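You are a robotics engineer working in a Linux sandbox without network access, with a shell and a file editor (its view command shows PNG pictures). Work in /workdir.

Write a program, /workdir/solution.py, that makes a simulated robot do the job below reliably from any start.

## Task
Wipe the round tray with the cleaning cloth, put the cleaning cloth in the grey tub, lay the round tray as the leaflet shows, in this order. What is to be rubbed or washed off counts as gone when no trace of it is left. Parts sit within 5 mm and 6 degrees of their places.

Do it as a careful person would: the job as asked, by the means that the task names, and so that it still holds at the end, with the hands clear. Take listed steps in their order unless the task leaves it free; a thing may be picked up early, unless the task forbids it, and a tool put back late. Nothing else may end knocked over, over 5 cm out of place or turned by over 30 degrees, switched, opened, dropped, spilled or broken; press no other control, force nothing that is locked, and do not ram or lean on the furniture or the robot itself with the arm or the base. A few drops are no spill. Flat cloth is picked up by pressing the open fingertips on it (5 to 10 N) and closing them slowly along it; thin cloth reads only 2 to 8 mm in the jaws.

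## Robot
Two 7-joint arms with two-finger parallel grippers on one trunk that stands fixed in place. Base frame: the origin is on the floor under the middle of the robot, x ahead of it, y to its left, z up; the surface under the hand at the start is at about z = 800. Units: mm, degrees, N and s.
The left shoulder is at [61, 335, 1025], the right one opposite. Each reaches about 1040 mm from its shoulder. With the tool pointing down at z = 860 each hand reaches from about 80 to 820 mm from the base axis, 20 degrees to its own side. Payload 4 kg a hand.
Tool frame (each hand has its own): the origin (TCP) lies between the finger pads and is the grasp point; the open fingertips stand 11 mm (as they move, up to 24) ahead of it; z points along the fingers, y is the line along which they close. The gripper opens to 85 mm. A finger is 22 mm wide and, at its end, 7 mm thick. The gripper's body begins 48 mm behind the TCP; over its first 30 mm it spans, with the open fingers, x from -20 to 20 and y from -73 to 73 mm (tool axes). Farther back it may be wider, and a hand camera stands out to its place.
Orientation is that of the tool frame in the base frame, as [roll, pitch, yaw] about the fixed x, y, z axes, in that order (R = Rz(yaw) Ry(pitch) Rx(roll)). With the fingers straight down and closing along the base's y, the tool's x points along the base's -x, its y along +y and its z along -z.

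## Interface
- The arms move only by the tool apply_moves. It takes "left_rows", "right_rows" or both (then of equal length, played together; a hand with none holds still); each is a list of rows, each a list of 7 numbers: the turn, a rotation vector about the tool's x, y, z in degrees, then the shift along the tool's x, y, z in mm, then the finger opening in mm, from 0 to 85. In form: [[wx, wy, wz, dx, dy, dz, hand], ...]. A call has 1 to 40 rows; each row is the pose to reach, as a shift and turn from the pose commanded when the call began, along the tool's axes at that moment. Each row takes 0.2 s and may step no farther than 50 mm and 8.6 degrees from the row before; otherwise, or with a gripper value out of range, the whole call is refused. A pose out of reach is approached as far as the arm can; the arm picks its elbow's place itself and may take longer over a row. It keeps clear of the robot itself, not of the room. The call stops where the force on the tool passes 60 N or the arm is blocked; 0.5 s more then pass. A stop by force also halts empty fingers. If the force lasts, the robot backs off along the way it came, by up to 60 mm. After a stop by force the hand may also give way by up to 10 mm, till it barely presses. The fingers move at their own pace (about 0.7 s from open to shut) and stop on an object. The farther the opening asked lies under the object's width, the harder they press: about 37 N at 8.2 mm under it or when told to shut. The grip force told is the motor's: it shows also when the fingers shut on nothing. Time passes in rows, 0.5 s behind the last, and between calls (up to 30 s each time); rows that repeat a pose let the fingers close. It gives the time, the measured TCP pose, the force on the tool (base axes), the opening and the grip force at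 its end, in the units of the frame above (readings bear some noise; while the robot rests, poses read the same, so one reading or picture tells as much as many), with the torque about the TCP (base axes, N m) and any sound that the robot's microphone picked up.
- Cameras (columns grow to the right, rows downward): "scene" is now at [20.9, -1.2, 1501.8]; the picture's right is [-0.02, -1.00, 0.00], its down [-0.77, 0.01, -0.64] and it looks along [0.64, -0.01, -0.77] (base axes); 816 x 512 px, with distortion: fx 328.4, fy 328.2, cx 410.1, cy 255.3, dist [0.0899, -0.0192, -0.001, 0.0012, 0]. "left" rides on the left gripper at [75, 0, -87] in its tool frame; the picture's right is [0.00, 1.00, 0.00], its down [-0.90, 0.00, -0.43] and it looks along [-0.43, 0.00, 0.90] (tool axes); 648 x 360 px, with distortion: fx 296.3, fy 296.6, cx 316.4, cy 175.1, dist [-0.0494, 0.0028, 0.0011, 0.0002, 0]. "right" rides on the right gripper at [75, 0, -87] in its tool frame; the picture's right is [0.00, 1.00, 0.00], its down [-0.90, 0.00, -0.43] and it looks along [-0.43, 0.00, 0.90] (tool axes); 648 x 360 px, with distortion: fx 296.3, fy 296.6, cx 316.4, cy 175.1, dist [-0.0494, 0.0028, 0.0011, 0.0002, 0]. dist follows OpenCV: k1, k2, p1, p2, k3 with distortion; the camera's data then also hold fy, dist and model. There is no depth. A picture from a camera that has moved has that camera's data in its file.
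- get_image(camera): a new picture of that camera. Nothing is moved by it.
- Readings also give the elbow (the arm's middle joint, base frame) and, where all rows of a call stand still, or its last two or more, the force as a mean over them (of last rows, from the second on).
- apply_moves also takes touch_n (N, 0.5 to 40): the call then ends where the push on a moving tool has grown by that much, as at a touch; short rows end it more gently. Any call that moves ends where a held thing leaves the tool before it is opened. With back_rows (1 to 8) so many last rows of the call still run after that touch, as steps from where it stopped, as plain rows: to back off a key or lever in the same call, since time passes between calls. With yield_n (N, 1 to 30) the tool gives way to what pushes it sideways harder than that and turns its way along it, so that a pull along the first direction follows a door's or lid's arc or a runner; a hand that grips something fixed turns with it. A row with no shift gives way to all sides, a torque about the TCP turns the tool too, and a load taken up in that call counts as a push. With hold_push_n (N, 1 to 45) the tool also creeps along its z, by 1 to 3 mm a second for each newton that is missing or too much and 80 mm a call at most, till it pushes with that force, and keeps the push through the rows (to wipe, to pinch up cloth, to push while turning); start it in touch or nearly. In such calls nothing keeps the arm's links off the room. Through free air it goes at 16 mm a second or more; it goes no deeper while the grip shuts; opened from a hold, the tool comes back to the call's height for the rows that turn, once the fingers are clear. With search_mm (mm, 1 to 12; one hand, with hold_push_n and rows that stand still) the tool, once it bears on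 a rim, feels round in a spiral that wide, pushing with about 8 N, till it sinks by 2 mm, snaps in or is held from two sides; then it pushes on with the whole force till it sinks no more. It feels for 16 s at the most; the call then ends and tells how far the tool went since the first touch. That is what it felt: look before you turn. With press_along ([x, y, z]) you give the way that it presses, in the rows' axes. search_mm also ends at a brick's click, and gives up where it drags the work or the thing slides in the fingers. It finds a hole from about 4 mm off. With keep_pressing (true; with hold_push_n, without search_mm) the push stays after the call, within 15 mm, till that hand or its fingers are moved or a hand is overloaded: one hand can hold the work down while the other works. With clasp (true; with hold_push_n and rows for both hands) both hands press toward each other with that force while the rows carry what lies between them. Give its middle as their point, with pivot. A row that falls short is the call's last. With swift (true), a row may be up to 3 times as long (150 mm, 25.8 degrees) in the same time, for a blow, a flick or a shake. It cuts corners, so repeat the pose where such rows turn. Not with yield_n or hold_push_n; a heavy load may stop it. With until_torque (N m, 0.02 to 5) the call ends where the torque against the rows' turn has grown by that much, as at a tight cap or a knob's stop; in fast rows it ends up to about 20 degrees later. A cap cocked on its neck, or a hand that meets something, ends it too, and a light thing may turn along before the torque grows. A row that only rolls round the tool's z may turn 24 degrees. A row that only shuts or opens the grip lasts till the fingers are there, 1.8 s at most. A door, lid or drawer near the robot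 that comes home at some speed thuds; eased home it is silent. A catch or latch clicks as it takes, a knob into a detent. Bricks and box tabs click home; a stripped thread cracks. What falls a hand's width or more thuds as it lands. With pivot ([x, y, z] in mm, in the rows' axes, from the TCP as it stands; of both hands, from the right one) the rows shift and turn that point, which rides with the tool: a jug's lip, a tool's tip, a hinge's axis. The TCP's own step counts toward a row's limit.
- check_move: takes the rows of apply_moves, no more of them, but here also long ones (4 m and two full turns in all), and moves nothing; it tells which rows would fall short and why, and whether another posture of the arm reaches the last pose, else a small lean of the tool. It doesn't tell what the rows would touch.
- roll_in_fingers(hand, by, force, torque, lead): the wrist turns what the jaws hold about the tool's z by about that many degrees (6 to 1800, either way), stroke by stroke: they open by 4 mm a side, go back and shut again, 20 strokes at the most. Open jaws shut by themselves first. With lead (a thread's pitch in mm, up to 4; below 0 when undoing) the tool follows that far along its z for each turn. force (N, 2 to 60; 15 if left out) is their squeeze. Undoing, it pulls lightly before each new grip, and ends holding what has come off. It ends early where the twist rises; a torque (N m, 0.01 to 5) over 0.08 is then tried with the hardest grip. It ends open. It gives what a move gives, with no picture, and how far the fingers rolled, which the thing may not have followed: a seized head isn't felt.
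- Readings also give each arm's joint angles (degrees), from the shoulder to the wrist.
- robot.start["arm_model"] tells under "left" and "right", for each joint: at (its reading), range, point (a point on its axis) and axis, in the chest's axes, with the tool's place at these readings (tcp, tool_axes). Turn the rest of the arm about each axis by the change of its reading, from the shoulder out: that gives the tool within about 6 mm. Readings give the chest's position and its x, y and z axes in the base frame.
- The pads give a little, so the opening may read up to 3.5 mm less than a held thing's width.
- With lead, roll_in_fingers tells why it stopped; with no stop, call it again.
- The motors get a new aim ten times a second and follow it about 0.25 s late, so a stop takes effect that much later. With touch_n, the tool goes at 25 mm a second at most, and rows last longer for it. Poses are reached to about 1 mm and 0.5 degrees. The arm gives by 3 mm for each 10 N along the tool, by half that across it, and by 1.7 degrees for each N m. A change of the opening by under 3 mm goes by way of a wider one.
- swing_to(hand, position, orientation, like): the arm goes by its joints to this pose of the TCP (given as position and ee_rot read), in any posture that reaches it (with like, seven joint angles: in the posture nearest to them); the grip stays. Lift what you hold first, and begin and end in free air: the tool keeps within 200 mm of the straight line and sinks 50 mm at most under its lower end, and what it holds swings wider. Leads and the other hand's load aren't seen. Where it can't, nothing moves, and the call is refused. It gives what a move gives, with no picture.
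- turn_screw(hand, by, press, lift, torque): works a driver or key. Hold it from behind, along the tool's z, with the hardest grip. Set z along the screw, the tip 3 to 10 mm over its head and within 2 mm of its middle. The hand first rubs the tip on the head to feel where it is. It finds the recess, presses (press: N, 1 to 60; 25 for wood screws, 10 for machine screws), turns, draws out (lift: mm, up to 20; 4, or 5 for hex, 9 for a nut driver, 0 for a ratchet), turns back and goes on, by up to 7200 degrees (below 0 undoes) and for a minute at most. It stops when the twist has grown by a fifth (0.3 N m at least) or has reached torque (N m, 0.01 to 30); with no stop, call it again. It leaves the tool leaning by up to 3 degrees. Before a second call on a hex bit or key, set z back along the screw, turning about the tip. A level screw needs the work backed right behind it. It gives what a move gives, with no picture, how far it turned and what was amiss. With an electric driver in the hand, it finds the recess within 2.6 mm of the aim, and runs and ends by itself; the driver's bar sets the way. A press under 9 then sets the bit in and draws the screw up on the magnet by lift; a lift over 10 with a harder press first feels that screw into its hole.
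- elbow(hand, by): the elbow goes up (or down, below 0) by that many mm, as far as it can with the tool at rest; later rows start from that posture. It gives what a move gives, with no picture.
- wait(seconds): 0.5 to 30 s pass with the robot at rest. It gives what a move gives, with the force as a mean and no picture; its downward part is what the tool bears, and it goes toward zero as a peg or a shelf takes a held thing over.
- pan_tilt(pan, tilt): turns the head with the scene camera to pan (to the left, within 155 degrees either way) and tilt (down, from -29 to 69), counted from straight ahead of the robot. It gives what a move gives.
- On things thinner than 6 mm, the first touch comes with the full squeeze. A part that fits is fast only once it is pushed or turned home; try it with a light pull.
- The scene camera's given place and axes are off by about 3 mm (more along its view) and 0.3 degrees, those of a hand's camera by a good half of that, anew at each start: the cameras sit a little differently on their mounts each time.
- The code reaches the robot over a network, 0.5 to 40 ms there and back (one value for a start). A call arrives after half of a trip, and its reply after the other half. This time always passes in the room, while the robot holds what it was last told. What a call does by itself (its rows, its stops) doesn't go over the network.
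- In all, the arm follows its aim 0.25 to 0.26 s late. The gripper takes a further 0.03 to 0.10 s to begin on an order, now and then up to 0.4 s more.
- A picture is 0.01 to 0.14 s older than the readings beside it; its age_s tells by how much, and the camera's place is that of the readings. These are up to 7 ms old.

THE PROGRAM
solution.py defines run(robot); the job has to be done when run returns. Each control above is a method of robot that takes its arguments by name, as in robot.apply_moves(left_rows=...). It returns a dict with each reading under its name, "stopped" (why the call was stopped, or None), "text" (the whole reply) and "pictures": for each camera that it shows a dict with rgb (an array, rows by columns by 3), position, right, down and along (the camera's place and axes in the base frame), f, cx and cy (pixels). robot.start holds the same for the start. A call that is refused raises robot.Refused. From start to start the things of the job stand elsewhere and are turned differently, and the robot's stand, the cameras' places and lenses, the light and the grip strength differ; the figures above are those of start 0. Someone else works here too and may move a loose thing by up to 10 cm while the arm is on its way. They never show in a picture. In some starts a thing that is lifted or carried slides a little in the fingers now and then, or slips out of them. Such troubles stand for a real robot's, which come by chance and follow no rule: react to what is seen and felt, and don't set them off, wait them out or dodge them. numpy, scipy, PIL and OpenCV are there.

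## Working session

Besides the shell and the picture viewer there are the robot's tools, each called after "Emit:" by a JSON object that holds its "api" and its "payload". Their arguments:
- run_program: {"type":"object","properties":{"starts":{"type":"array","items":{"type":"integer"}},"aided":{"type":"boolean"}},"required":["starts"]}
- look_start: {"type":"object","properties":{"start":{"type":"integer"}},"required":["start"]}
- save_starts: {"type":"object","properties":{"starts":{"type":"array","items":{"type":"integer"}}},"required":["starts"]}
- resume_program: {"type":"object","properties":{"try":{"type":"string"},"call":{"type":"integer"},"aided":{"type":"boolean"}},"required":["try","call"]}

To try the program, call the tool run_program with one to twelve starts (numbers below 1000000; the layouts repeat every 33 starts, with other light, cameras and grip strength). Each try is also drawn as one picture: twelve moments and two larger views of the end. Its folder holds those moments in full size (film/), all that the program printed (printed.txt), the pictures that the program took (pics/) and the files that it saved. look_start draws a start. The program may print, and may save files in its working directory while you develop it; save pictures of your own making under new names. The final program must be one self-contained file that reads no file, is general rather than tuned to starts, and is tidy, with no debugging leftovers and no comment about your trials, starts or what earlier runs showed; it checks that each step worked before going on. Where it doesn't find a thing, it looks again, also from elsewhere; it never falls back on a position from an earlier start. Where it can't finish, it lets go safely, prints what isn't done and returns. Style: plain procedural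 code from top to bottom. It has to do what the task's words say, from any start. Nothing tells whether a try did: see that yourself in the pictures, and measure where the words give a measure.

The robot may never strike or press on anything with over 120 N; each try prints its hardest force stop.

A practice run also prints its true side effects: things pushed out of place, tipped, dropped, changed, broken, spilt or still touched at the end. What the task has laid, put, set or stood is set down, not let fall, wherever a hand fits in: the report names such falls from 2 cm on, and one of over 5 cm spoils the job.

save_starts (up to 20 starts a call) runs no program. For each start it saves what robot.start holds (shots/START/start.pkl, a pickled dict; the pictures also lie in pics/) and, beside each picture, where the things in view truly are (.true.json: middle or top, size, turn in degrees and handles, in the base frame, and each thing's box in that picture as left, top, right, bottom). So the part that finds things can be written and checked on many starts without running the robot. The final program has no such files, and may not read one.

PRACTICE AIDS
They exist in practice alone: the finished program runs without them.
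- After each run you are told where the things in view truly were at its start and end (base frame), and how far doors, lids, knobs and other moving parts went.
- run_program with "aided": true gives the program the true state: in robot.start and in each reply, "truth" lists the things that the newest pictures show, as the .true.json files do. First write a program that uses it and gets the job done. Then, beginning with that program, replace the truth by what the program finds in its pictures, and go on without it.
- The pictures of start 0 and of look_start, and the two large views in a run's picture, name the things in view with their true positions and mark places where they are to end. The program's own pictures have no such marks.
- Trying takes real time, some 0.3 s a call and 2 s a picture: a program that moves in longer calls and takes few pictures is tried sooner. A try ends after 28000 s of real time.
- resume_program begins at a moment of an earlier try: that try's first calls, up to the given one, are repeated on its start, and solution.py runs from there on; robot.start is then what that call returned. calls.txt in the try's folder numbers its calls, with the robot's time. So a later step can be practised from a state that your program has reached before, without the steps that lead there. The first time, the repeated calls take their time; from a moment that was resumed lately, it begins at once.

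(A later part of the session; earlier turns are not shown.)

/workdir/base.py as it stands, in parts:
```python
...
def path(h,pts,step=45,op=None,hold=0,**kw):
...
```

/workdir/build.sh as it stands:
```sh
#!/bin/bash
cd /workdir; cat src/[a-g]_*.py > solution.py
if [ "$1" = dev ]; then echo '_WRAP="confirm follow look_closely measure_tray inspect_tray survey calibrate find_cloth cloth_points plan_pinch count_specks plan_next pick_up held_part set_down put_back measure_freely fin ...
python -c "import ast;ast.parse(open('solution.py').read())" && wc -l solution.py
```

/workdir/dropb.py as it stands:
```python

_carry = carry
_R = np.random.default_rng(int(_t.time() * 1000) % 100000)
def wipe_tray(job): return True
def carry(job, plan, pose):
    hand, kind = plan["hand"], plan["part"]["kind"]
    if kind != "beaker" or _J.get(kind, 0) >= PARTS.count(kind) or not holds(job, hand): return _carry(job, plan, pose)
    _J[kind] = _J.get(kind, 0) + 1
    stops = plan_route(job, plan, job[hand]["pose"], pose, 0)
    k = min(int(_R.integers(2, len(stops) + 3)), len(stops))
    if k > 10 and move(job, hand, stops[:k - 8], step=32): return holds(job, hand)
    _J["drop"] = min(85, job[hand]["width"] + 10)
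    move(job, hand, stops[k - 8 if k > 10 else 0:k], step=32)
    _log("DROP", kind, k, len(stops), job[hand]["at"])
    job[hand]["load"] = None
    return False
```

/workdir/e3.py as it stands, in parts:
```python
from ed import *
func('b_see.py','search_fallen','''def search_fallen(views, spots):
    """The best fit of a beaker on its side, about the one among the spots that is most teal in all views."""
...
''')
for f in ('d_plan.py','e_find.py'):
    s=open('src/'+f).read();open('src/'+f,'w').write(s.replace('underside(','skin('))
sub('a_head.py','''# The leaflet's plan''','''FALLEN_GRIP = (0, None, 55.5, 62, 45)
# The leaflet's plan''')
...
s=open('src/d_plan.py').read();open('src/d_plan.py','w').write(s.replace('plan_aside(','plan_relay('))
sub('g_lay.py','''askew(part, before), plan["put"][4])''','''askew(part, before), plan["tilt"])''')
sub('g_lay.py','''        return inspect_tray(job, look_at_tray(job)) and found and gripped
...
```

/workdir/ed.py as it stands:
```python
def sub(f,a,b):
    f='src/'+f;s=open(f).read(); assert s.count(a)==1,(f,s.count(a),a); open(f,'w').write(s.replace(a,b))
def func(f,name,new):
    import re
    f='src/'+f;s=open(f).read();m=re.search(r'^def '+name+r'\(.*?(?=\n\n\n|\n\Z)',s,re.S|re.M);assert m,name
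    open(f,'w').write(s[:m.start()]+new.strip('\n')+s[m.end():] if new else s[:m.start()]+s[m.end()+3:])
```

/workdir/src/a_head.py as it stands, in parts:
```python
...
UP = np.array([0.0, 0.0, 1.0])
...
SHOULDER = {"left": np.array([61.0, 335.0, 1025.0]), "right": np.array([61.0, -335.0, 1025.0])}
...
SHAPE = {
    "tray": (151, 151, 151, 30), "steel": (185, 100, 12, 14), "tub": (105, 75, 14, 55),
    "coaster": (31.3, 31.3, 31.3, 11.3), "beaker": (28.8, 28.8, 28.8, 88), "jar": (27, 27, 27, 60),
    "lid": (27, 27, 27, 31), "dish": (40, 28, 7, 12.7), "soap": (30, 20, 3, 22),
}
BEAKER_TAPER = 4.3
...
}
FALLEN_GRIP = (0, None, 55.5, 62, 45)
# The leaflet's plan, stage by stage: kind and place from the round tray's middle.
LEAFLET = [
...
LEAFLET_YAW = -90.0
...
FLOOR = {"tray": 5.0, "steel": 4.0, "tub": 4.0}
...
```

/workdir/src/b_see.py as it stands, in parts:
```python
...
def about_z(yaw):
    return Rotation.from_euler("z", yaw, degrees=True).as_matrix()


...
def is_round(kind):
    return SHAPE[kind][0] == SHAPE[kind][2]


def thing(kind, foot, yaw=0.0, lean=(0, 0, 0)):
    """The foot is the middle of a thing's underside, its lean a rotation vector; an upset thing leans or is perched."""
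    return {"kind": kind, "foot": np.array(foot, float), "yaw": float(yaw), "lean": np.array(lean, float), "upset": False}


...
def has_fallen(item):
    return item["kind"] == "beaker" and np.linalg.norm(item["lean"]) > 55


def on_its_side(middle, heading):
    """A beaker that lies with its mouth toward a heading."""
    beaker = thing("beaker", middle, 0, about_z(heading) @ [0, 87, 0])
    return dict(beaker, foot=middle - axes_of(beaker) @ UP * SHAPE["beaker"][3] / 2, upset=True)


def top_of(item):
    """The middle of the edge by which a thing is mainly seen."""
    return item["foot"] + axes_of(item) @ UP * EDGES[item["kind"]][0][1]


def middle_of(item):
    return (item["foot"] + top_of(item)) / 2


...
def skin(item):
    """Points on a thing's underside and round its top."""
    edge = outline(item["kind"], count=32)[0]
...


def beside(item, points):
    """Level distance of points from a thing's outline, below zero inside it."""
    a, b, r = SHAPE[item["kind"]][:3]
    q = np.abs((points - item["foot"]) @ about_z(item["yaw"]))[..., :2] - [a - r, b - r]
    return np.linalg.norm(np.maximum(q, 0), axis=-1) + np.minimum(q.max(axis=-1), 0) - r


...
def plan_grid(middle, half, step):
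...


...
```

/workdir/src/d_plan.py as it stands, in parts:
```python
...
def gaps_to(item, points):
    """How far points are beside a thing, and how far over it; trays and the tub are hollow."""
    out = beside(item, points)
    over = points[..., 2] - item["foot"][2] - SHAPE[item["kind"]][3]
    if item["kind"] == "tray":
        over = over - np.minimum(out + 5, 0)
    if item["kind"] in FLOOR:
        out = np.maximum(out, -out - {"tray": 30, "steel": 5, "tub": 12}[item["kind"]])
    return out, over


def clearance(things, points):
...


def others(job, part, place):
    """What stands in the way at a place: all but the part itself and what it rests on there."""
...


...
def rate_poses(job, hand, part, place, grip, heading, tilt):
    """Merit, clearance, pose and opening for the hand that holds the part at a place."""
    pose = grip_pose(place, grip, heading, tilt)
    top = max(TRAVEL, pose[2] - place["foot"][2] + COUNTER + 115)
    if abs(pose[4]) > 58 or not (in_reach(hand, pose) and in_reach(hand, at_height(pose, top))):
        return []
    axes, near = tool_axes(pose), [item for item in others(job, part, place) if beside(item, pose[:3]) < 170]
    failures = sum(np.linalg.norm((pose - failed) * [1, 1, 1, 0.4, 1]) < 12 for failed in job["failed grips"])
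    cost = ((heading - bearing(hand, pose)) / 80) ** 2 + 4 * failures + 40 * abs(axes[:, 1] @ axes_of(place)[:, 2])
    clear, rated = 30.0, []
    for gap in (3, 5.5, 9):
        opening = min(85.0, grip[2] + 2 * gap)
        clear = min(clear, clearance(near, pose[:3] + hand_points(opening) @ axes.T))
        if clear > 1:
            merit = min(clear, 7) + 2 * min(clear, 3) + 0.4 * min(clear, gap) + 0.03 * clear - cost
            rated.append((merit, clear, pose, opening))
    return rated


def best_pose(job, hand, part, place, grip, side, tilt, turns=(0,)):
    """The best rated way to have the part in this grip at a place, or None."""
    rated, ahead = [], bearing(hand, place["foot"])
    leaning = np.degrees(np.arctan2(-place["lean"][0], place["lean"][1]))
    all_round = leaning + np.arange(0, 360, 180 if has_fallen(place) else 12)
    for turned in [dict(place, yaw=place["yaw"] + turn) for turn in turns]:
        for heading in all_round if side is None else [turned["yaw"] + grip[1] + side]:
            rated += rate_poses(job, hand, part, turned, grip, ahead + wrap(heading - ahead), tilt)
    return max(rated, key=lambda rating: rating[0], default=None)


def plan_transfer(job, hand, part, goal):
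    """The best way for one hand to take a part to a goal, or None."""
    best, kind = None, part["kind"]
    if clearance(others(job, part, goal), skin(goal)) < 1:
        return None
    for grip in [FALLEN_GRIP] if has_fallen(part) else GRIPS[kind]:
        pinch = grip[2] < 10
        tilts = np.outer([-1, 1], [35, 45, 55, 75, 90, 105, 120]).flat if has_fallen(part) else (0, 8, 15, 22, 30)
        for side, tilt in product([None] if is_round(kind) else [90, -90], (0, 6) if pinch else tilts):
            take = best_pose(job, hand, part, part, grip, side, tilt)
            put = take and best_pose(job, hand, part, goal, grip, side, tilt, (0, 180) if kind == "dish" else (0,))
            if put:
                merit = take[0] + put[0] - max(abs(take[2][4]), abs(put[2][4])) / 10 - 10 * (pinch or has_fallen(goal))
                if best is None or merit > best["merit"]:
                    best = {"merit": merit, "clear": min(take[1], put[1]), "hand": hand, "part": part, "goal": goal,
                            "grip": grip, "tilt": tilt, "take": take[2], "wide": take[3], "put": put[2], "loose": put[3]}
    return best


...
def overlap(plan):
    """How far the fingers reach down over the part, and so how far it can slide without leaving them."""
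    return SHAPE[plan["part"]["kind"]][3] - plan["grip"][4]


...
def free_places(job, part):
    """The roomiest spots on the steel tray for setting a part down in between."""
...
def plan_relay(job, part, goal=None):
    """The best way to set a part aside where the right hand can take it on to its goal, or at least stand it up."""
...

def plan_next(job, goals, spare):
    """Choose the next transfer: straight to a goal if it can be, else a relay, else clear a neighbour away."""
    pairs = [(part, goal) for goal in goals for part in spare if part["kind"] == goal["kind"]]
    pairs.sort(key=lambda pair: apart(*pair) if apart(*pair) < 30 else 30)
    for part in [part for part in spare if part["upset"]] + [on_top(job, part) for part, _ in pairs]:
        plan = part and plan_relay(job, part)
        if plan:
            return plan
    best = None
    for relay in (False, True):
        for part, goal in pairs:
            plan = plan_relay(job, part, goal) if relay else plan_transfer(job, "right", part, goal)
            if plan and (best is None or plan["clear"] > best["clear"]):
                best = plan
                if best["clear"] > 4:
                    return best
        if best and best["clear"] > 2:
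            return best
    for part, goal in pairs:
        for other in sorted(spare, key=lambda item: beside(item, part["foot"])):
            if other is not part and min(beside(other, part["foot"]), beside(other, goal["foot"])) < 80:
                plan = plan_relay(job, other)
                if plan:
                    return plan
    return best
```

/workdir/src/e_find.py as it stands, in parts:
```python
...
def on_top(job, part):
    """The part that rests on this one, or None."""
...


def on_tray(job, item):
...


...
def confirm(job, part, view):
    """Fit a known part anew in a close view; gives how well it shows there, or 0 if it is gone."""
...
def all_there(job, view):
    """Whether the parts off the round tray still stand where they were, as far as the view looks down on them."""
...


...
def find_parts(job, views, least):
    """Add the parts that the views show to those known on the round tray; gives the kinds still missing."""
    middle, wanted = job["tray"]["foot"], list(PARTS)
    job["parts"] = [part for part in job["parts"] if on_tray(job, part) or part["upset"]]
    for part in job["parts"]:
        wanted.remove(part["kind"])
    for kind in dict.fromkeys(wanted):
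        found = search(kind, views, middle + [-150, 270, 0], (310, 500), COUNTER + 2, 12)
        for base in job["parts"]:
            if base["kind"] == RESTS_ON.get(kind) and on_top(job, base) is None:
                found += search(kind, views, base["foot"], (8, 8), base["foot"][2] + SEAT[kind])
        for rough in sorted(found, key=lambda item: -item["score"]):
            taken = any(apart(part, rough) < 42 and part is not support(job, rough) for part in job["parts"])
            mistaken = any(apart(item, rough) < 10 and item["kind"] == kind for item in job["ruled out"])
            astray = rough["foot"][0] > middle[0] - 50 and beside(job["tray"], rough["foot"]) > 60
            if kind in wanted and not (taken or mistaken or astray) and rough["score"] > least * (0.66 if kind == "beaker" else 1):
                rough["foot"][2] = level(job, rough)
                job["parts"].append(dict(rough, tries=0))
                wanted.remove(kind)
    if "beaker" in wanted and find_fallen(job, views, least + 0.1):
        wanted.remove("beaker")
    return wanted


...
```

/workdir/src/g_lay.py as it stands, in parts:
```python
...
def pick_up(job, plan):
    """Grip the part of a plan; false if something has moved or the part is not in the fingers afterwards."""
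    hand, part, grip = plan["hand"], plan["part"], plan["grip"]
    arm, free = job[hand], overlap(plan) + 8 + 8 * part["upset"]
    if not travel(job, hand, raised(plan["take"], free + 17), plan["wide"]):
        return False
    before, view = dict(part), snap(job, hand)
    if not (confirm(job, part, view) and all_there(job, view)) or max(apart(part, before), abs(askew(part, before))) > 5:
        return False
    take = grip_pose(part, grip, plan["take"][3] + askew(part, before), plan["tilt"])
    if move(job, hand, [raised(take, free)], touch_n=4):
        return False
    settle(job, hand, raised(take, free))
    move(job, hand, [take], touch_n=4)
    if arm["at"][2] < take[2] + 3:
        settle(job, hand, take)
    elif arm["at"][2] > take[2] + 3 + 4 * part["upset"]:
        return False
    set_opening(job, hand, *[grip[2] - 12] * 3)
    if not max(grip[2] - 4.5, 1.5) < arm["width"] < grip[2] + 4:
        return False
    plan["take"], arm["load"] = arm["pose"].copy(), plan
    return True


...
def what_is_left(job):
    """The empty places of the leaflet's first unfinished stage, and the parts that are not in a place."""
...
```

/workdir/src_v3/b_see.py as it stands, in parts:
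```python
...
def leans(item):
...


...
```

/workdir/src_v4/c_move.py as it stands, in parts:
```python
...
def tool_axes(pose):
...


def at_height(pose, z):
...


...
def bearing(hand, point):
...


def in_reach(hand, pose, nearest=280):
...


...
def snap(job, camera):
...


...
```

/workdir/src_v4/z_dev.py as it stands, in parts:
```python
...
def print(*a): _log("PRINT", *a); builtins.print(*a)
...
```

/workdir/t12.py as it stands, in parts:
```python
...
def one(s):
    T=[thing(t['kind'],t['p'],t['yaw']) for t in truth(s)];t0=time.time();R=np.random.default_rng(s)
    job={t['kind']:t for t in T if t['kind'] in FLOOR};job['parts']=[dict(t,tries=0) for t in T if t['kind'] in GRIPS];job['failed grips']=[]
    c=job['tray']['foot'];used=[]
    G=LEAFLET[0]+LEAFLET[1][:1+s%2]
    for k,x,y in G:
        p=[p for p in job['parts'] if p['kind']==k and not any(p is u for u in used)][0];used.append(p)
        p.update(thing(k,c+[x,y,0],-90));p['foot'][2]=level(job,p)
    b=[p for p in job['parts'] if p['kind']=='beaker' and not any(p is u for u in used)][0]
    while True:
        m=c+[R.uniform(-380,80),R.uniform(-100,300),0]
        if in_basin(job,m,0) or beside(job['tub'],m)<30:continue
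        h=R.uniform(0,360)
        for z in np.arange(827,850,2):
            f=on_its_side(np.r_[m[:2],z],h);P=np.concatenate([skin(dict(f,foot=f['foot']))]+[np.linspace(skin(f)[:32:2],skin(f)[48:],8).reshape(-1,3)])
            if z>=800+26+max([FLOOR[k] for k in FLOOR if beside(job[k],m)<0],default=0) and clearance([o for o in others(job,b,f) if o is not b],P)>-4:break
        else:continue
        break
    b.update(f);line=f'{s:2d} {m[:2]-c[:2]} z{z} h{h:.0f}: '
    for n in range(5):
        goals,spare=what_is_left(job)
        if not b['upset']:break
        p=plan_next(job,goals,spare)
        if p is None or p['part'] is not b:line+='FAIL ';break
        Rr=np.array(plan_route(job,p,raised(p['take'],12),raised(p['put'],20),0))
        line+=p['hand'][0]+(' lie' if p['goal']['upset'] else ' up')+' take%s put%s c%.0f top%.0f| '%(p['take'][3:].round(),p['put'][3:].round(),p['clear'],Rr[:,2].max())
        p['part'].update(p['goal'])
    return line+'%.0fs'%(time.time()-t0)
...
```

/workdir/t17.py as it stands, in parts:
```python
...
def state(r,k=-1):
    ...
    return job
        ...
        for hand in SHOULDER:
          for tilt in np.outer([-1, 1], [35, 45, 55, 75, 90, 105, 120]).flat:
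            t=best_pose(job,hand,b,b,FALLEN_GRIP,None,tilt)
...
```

View /workdir/v/m.png

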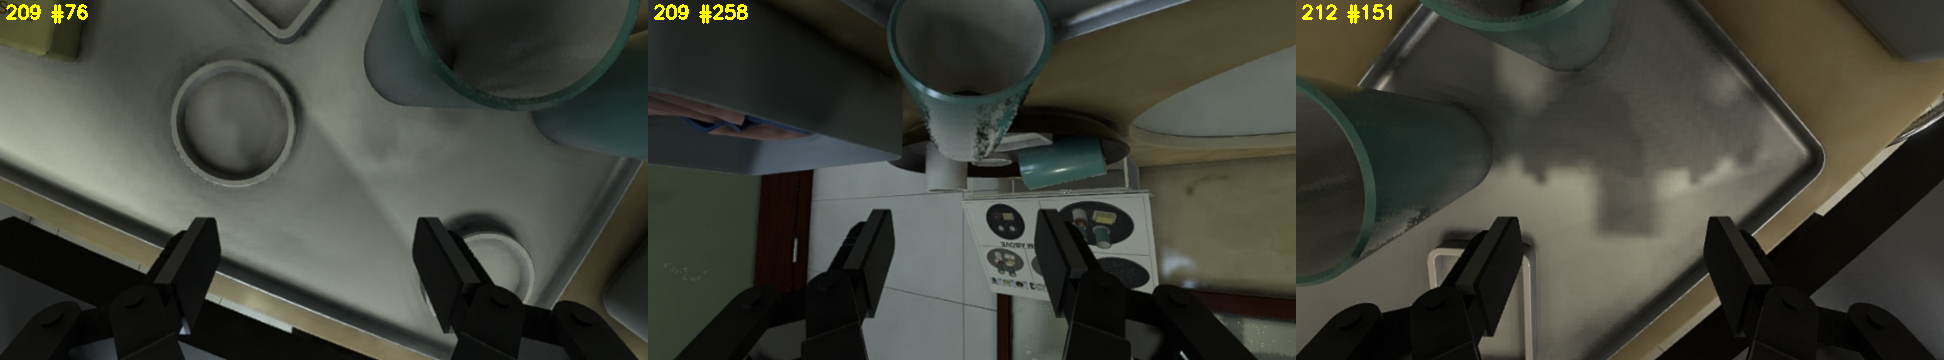

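```bash
cd /workdir && cp -r src src_v5 && cat ed.py && cat > /tmp/p1.py <<'E'
import sys;sys.path.insert(0,'/workdir')
from ed import *
sub('a_head.py','FALLEN_GRIP = (0, None, 55.5, 62, 45)\n','FALLEN_GRIPS = [(0, None, 55.5, 62, 49), (0, None, 53.5, 44, 31), (0, None, 56.5, 76, 63), (0, None, 52, 26, 13)]\n')
sub('b_see.py','''def on_its_side(''','''def leaning(item):
    """The heading toward which a thing leans."""
    return np.degrees(np.arctan2(-item["lean"][0], item["lean"][1]))


def on_its_side(''')
sub('b_see.py','''    a, b, r = SHAPE[item["kind"]][:3]
    q = np.abs((points - item["foot"]) @ about_z(item["yaw"]))[..., :2] - [a - r, b - r]
''','''    (a, b, r, height), middle, yaw = SHAPE[item["kind"]], item["foot"], item["yaw"]
    if has_fallen(item):
        a, r, middle, yaw = height / 2, 0, middle_of(item), leaning(item)
    q = np.abs((points - middle) @ about_z(yaw))[..., :2] - [a - r, b - r]
''')
sub('d_plan.py','''    out = beside(item, points)
    over = points[..., 2] - item["foot"][2] - SHAPE[item["kind"]][3]
''','''    top = skin(item)[:, 2].max() if has_fallen(item) else item["foot"][2] + SHAPE[item["kind"]][3]
    out, over = beside(item, points), points[..., 2] - top
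''')
sub('d_plan.py','''    if abs(pose[4]) > 58 or not (in_reach(hand, pose) and in_reach(hand, at_height(pose, top))):
        return []
    axes, near''','''    if not (-48 < pose[4] < 58 and in_reach(hand, pose) and in_reach(hand, at_height(pose, top))):
        return []
    if abs(tilt) > 30 and ((skin(place) - pose[:3]) @ tool_axes(pose)[:, 2]).min() < -45:
        return []
    axes, near''')
sub('d_plan.py','''    leaning = np.degrees(np.arctan2(-place["lean"][0], place["lean"][1]))
    all_round = leaning + np''','''    all_round = leaning(place) + np''')
sub('d_plan.py','for grip in [FALLEN_GRIP] if has','for grip in FALLEN_GRIPS if has')
sub('d_plan.py','[35, 45, 55, 75, 90, 105, 120]','[35, 45, 57, 72, 90, 108, 125]')
sub('d_plan.py','''    return SHAPE[plan["part"]["kind"]][3] - plan["grip"][4]''','''    return min(SHAPE[plan["part"]["kind"]][3] - plan["grip"][4], 36)''')
sub('d_plan.py','''def plan_next(job''','''def plan_freeing(job, part):
    """Set an upset part aside, or first the tallest of the neighbours that keep the hand from it."""
    near = [other for other in job["parts"] if other is not part and beside(part, other["foot"]) < 75]
    rest = [other for other in job["parts"] if not any(other is item for item in near)]
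    plan = plan_relay(job, part)
    if plan is None and near and plan_relay(dict(job, parts=rest), part):
        for other in sorted(near, key=lambda item: -top_of(item)[2]):
            if plan is None and on_top(job, other) is None:
                plan = plan_relay(job, other)
    return plan


def plan_next(job''')
sub('d_plan.py','''        plan = part and plan_relay(job, part)
''','''        plan = part and plan_freeing(job, part)
''')
sub('e_find.py','''if on_tray(job, part) or part["upset"]]''','''if (on_tray(job, part) or part["upset"]) and not has_fallen(part)]''')
sub('g_lay.py','''    before, view = dict(part), snap(job, hand)
    if not (confirm(job, part, view) and all_there(job, view)) or max(''','''    before, view = dict(part), snap(job, hand)
    there = (has_fallen(part) or confirm(job, part, view)) and all_there(job, view)
    if not there or max(''')
E
python /tmp/p1.py && cat > t19.py <<'E'
from t17 import *
from multiprocessing import Pool
np.set_printoptions(precision=0,suppress=True,linewidth=200)
def one(r):
    job=state(r);t0=time.time();out=r+'\n'
    for n in range(7):
        goals,spare=what_is_left(job)
        if not any(p['upset'] for p in job['parts']):break
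        p=plan_next(job,goals,spare)
        if p is None:out+='  FAIL';break
        out+='  '+p['hand'][0]+' '+p['part']['kind']+(' lie' if p['goal']['upset'] else ' up')+' g%d take%s put%s c%.0f %.0fs\n'%(p['grip'][3],p['take'],p['put'],p['clear'],time.time()-t0)
        p['part'].update(p['goal'])
    return out+' %.0fs'%(time.time()-t0)
with Pool(2) as P:
    for o in P.imap(one,['019_199','019_203','019_209','019_212','019_215']):print(o,flush=True)
E
python t19.py
```

```text
def sub(f,a,b):
    f='src/'+f;s=open(f).read(); assert s.count(a)==1,(f,s.count(a),a); open(f,'w').write(s.replace(a,b))
def func(f,name,new):
    import re
    f='src/'+f;s=open(f).read();m=re.search(r'^def '+name+r'\(.*?(?=\n\n\n|\n\Z)',s,re.S|re.M);assert m,name
    open(f,'w').write(s[:m.start()]+new.strip('\n')+s[m.end():] if new else s[:m.start()]+s[m.end()+3:])
019_199
  r lid up g23 take[ 644. -150.  895.   12.    0.] put[335.  25. 841.  48.   0.] c15 41s
  r jar up g45 take[ 643. -150.  851.   12.    0.] put[430.  50. 850.  24.   0.] c16 66s
  l beaker lie g26 take[749. -80. 854. -43.  35.] put[421. 292. 840. -76.  38.] c2 96s
  l beaker up g44 take[429. 258. 840. -76. -42.] put[426. 155. 857. -72.  45.] c7 124s
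  r jar up g45 take[430.  50. 850.  48.   0.] put[ 642. -150.  851.   12.    0.] c16 144s
  FAIL 176s
019_203
  r beaker up g26 take[ 743. -108.  843.  -90.  -32.] put[450. -54. 837. -36.  57.] c7 24s
  r coaster up g7 take[ 794. -151.  827.   24.   15.] put[ 788. -151.  827.   36.   15.] c9 48s
  r beaker up g84 take[459. -61. 888.  36.  15.] put[ 791. -240.  894.   12.   15.] c30 67s
  r soap up g17 take[404.  29. 838. 119.   0.] put[ 691. -154.  844.   90.    0.] c21 85s
  FAIL 130s
019_209
  l beaker lie g26 take[696.  56. 843. -95.  21.] put[366. 102. 842. -37.  21.] c8 11s
  l beaker up g26 take[375.  95. 841. -37. -30.] put[327. 202. 837.  36.  57.] c11 13s
 13s
019_212
  r lid up g23 take[ 640. -149.  895.   60.    0.] put[337. 136. 841.  60.   0.] c11 8s
  r jar up g45 take[ 641. -150.  851.   84.    0.] put[433. 160. 850.  12.   0.] c16 13s
  r jar up g45 take[433. 160. 850.  12.   0.] put[ 642. -150.  851.   84.    0.] c16 27s
  r jar up g45 take[ 642. -150.  851.   84.    0.] put[433. 160. 850.  12.   0.] c16 32s
  r jar up g45 take[433. 160. 850.  12.   0.] put[ 642. -150.  851.   84.    0.] c16 49s
  r jar up g45 take[ 642. -150.  851.   84.    0.] put[433. 160. 850.  12.   0.] c16 54s
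  r jar up g45 take[433. 160. 850.  12.   0.] put[ 642. -150.  851.   84.    0.] c16 67s
 67s
019_215
  r beaker lie g44 take[678. -37. 857.  21.   9.] put[380. 135. 842.  10.  30.] c5 19s
  r beaker up g44 take[378. 135. 840.  10.  42.] put[347. 229. 857. -24. -45.] c30 20s
 20s
```

```bash
cd /workdir && cat > /tmp/p2.py <<'E'
import sys;sys.path.insert(0,'/workdir')
from ed import *
func('d_plan.py','plan_freeing','''
def plan_freeing(job, part):
    """Set an upset part aside, or first the neighbours that keep the hand from it, from the tallest down."""
    near = [other for other in job["parts"] if other is not part and beside(part, other["foot"]) < 75]
    steps, plan = [], plan_relay(job, part)
    for other in sorted(near, key=lambda item: -top_of(item)[2]):
        step = plan is None and on_top(job, other) is None and plan_relay(job, other)
        if step:
            steps.append(step)
            job = dict(job, parts=[step["goal"] if item is other else item for item in job["parts"]])
            plan = plan_relay(job, part)
    return plan and (steps + [plan])[0]
''')
E
python /tmp/p2.py; cat > t20.py <<'E'
from t17 import *
np.set_printoptions(precision=0,suppress=True,linewidth=200)
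job=state('019_212')
P={p['kind']+str(has_fallen(p)):p for p in job['parts']}
P['lidFalse'].update(thing('lid',[337,136,804]));P['jarFalse'].update(thing('jar',[433,160,804]))
b=P['beakerTrue']
for place in free_places(job,b):
    if not has_fallen(place):continue
    kept=dict(b);b.update(place);up=thing('beaker',np.r_[middle_of(place)[:2],804])
    on=[plan_transfer(job,h,b,up) is not None for h in SHOULDER];b.update(kept)
    print(middle_of(place),round(leaning(place)),'room %.0f'%clearance(others(job,b,place),skin(place)),on,[plan_transfer(job,h,b,place) is not None for h in SHOULDER])
E
python t20.py
```

```text
[433. 312. 831.] 150 room -1 [False, False] [False, False]
[433. 312. 831.] -30 room 1 [True, False] [False, False]
[433. 312. 831.] -165 room -0 [False, True] [False, False]
[433. 312. 831.] -75 room -2 [True, True] [False, False]
[433.  88. 831.] 139 room -1 [False, False] [False, False]
[433.  88. 831.] -41 room -1 [True, True] [False, False]
[433.  88. 831.] -176 room -4 [False, False] [False, False]
[433.  88. 831.] -86 room -0 [False, False] [False, False]
[433. 232. 831.] 147 room -1 [False, False] [False, False]
[433. 232. 831.] -33 room -0 [False, False] [False, False]
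[433. 232. 831.] -168 room -2 [False, False] [False, False]
[433. 232. 831.] -78 room -2 [True, False] [False, False]
[377. 200. 831.] 149 room -4 [False, True] [False, False]
[377. 200. 831.] -31 room -4 [True, True] [False, False]
[377. 200. 831.] -166 room -3 [False, False] [False, False]
[377. 200. 831.] -76 room -9 [True, False] [False, False]
```

```bash
cd /workdir && cat > /tmp/p3.py <<'E'
import sys;sys.path.insert(0,'/workdir')
from ed import *
func('d_plan.py','free_places','''
def roomy_spots(job, size):
    """The roomiest spots on the steel tray for a thing of this radius."""
    steel = job["steel"]
    spots = plan_grid((0, 0), np.array(SHAPE["steel"][:2]) - size - 20, 8).reshape(-1, 3)
    spots = steel["foot"] + spots @ about_z(steel["yaw"]).T + FLOOR["steel"] * UP
    room = np.min([beside(item, spots) for item in job["parts"]] + [8 - 2 * beside(steel, spots) - size], axis=0) - size
    worth = np.where(room > 10, np.minimum(room, 45) - np.linalg.norm(spots - SHOULDER["right"], axis=1) / 40, -100)
    chosen = []
    while len(chosen) < 5 and worth.max() > -100:
        chosen.append(spots[worth.argmax()])
        worth[np.linalg.norm(spots - chosen[-1], axis=1) < 45] = -100
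    return chosen


def free_places(job, part):
    """Places for setting a part down in between; a fallen beaker may also be laid down the other way round."""
    size, yaws = SHAPE[part["kind"]][0], [0] if is_round(part["kind"]) else LEAFLET_YAW + np.array([0, 45, -45, 90, -90])
    places = [thing(part["kind"], spot, yaw) for spot in roomy_spots(job, size) for yaw in yaws]
    if has_fallen(part):
        places += [on_its_side(spot + (size - BEAKER_TAPER / 2) * UP, bearing("right", spot) + turn)
                   for spot in roomy_spots(job, size + 9) for turn in (90, -90, 135, -135, 55, -55)]
    return places
''')
E
python /tmp/p3.py; python t20.py; sed -i "s/if p is None or p\['part'\] is not b:line+='FAIL ';break/if p is None or p['part'] is not b and on_tray(job,p['goal']):line+='FAIL ';break/; s/line+=p\['hand'\]\[0\]+(' lie'/line+=p['hand'][0]+p['part']['kind'][:3]+str(p['grip'][3])+(' lie'/; s/for n in range(5)/for n in range(7)/" t12.py; (python t12.py > /tmp/t12.out 2>&1 &) ; sleep 500; cat /tmp/t12.out
```

```text
 0 [-87.    7.9] z843 h15: lbea26 lie take[15. 38.] put[-83.  38.] c9 top911| rbea76 up take[97. 42.] put[ 84. -45.] c9 top926| 10s
 1 [-144.6  280.2] z827 h52: lbea76 up take[ 52. -42.] put[-96.  45.] c30 top927| 3s
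 2 [-185.5  153.3] z827 h348: rbea44 up take[-12. -30.] put[12. 57.] c10 top910| 2s
 3 [-180.8   91.6] z827 h58: rbea62 up take[ 58. -42.] put[-12.  45.] c6 top925| 2s
 4 [ 53.8 104.5] z849 h351: rbea44 lie take[-9. 21.] put[152.  21.] c9 top913| rbea44 up take[-28.  42.] put[ 48. -45.] c18 top910| 10s
 5 [ 8.3 57. ] z841 h177: rbea44 up take[-3. 42.] put[ 72. -45.] c18 top930| 3s
 6 [-207.7  295. ] z831 h228: rbea44 up take[48. 42.] put[ 96. -45.] c15 top910| 3s
 7 [-13.3  87.2] z841 h109: lbea62 up take[-71.  42.] put[-72. -45.] c16 top938| 4s
 8 [-229.6  294.9] z831 h115: lbea76 up take[-65.  42.] put[-60. -45.] c7 top926| 3s
 9 [20.3 14.7] z831 h217: rbea84 up take[12.  8.] put[48.  8.] c12 top975| rbea76 lie take[37. -3.] put[-33.  -3.] c9 top904| rbea44 up take[-33.  42.] put[-12. -45.] c17 top910| 47s
10 [ 59.8 -16.9] z845 h298: rbea76 lie take[-62.  21.] put[134.  21.] c10 top903| lbea44 up take[-46.  42.] put[ 12. -45.] c12 top931| 10s
11 [-320.9   99.7] z831 h217: lbea26 lie take[37. -3.] put[-29.  -3.] c9 top892| rbea62 up take[151. -42.] put[60. 45.] c11 top925| 9s
12 [-264.6  278.7] z831 h68: lbea44 up take[-112.   42.] put[-12. -45.] c10 top910| 2s
13 [-248.3  225.5] z831 h30: lbea44 up take[ 30. -42.] put[-48.  45.] c10 top910| 2s
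14 [ 2.3 44.4] z837 h253: rbea26 lie take[73. 15.] put[-32.  15.] c10 top913| rbea44 up take[148. -42.] put[36. 45.] c17 top910| 14s
15 [-117.1  -41.5] z849 h259: rbea76 up take[79. 52.] put[120. -35.] c7 top935| 3s
16 [-219.9  148.6] z831 h8: lbea76 up take[  8. -30.] put[-12.  57.] c14 top925| 2s
17 [-183.   144.5] z827 h265: rbea76 up take[85. 42.] put[108. -45.] c5 top926| 42s
18 [-196.3  187. ] z827 h101: lbea76 up take[-79.  42.] put[-24. -45.] c13 top926| 2s
19 [-186.6  270.3] z827 h99: lbea76 up take[-81.  42.] put[-12. -45.] c10 top927| 2s
20 [-324.  109.] z831 h147: rbea76 up take[147. -42.] put[60. 45.] c7 top931| 2s
21 [-339.   152.3] z831 h353: rbea76 up take[ -7. -42.] put[48. 45.] c13 top926| 2s
22 [-339.3  161.3] z831 h165: lbea44 up take[-15.  42.] put[-24. -45.] c22 top910| 2s
23 [-327.7  161.3] z831 h307: lbea62 up take[-53. -30.] put[-72.  57.] c12 top924| 2s
24 [-117.9  249.6] z827 h31: lbea76 lie take[-149.   15.] put[-51.  15.] c10 top896| lbea44 up take[-51.  42.] put[ 12. -45.] c12 top910| 14s
25 [-379.1  -22.8] z827 h357: rbea44 up take[ -3. -30.] put[-12.  57.] c10 top918| 3s
26 [-127.8  153.7] z827 h61: lbea76 up take[ 61. -42.] put[ 0. 45.] c17 top927| 4s
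27 [-59.   25.5] z845 h44: rbea76 lie take[44.  3.] put[139.   3.] c12 top904| rbea44 up take[139. -42.] put[24. 45.] c15 top910| 8s
28 [-228.5  250.4] z831 h342: rbea26 lie take[-18.   3.] put[125.   3.] c9 top889| lbea44 up take[-55.  42.] put[-120.  -45.] c12 top910| 14s
29 [-357.   102.5] z831 h187: FAIL 36s
30 [-337.6  137. ] z831 h282: lbea76 up take[-78. -42.] put[-72.  45.] c2 top927| 29s
31 [-162.6  171. ] z827 h14: lbea44 up take[ 14. -42.] put[-96.  45.] c16 top910| 4s
32 [ 1.8 83.9] z843 h114: lbea76 up take[-66.  42.] put[-60. -45.] c11 top942| 5s
33 [-175.9  127.4] z827 h327: rbea76 up take[-33. -30.] put[-0. 57.] c9 top925| 2s
34 [-378.1  248.9] z847 h87: lbea62 up take[-93.  52.] put[-60. -35.] c13 top925| 5s
35 [-224.5   83.4] z827 h337: rbea62 up take[-23. -42.] put[12. 45.] c8 top925| 6s
36 [31.2 61.4] z843 h246: rbea44 up take[66. 42.] put[ 72. -45.] c10 top925| 3s
37 [-56.1 164.7] z839 h25: lbea76 lie take[25.  3.] put[-26.   3.] c4 top897| lbea76 up take[-26. -42.] put[-12.  45.] c25 top927| 36s
38 [-178.5   93.8] z827 h49: lbea44 up take[ 49. -30.] put[ 0. 57.] c5 top918| 31s
39 [-149.2  115.7] z827 h49: FAIL 39s
```

```bash
cd /workdir && cat > /tmp/p4.py <<'E'
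import sys;sys.path.insert(0,'/workdir')
from ed import *
sub('d_plan.py','''        pinch = grip[2] < 10
''','''        pinch = grip[2] < 10
        cost = 10 * (pinch or has_fallen(goal)) + has_fallen(part) * abs(grip[3] - 50) / 8
''')
sub('d_plan.py',''' / 10 - 10 * (pinch or has_fallen(goal))
''',''' / 10 - cost
''')
E
python /tmp/p4.py; sed -i 's/if kind != "beaker" or /if kind != "beaker" or not on_tray(job, plan["goal"]) or any(p["upset"] for p in job["parts"]) or /' dropb.py; ./build.sh dev dropb.py
```

```text
1444 solution.py
```

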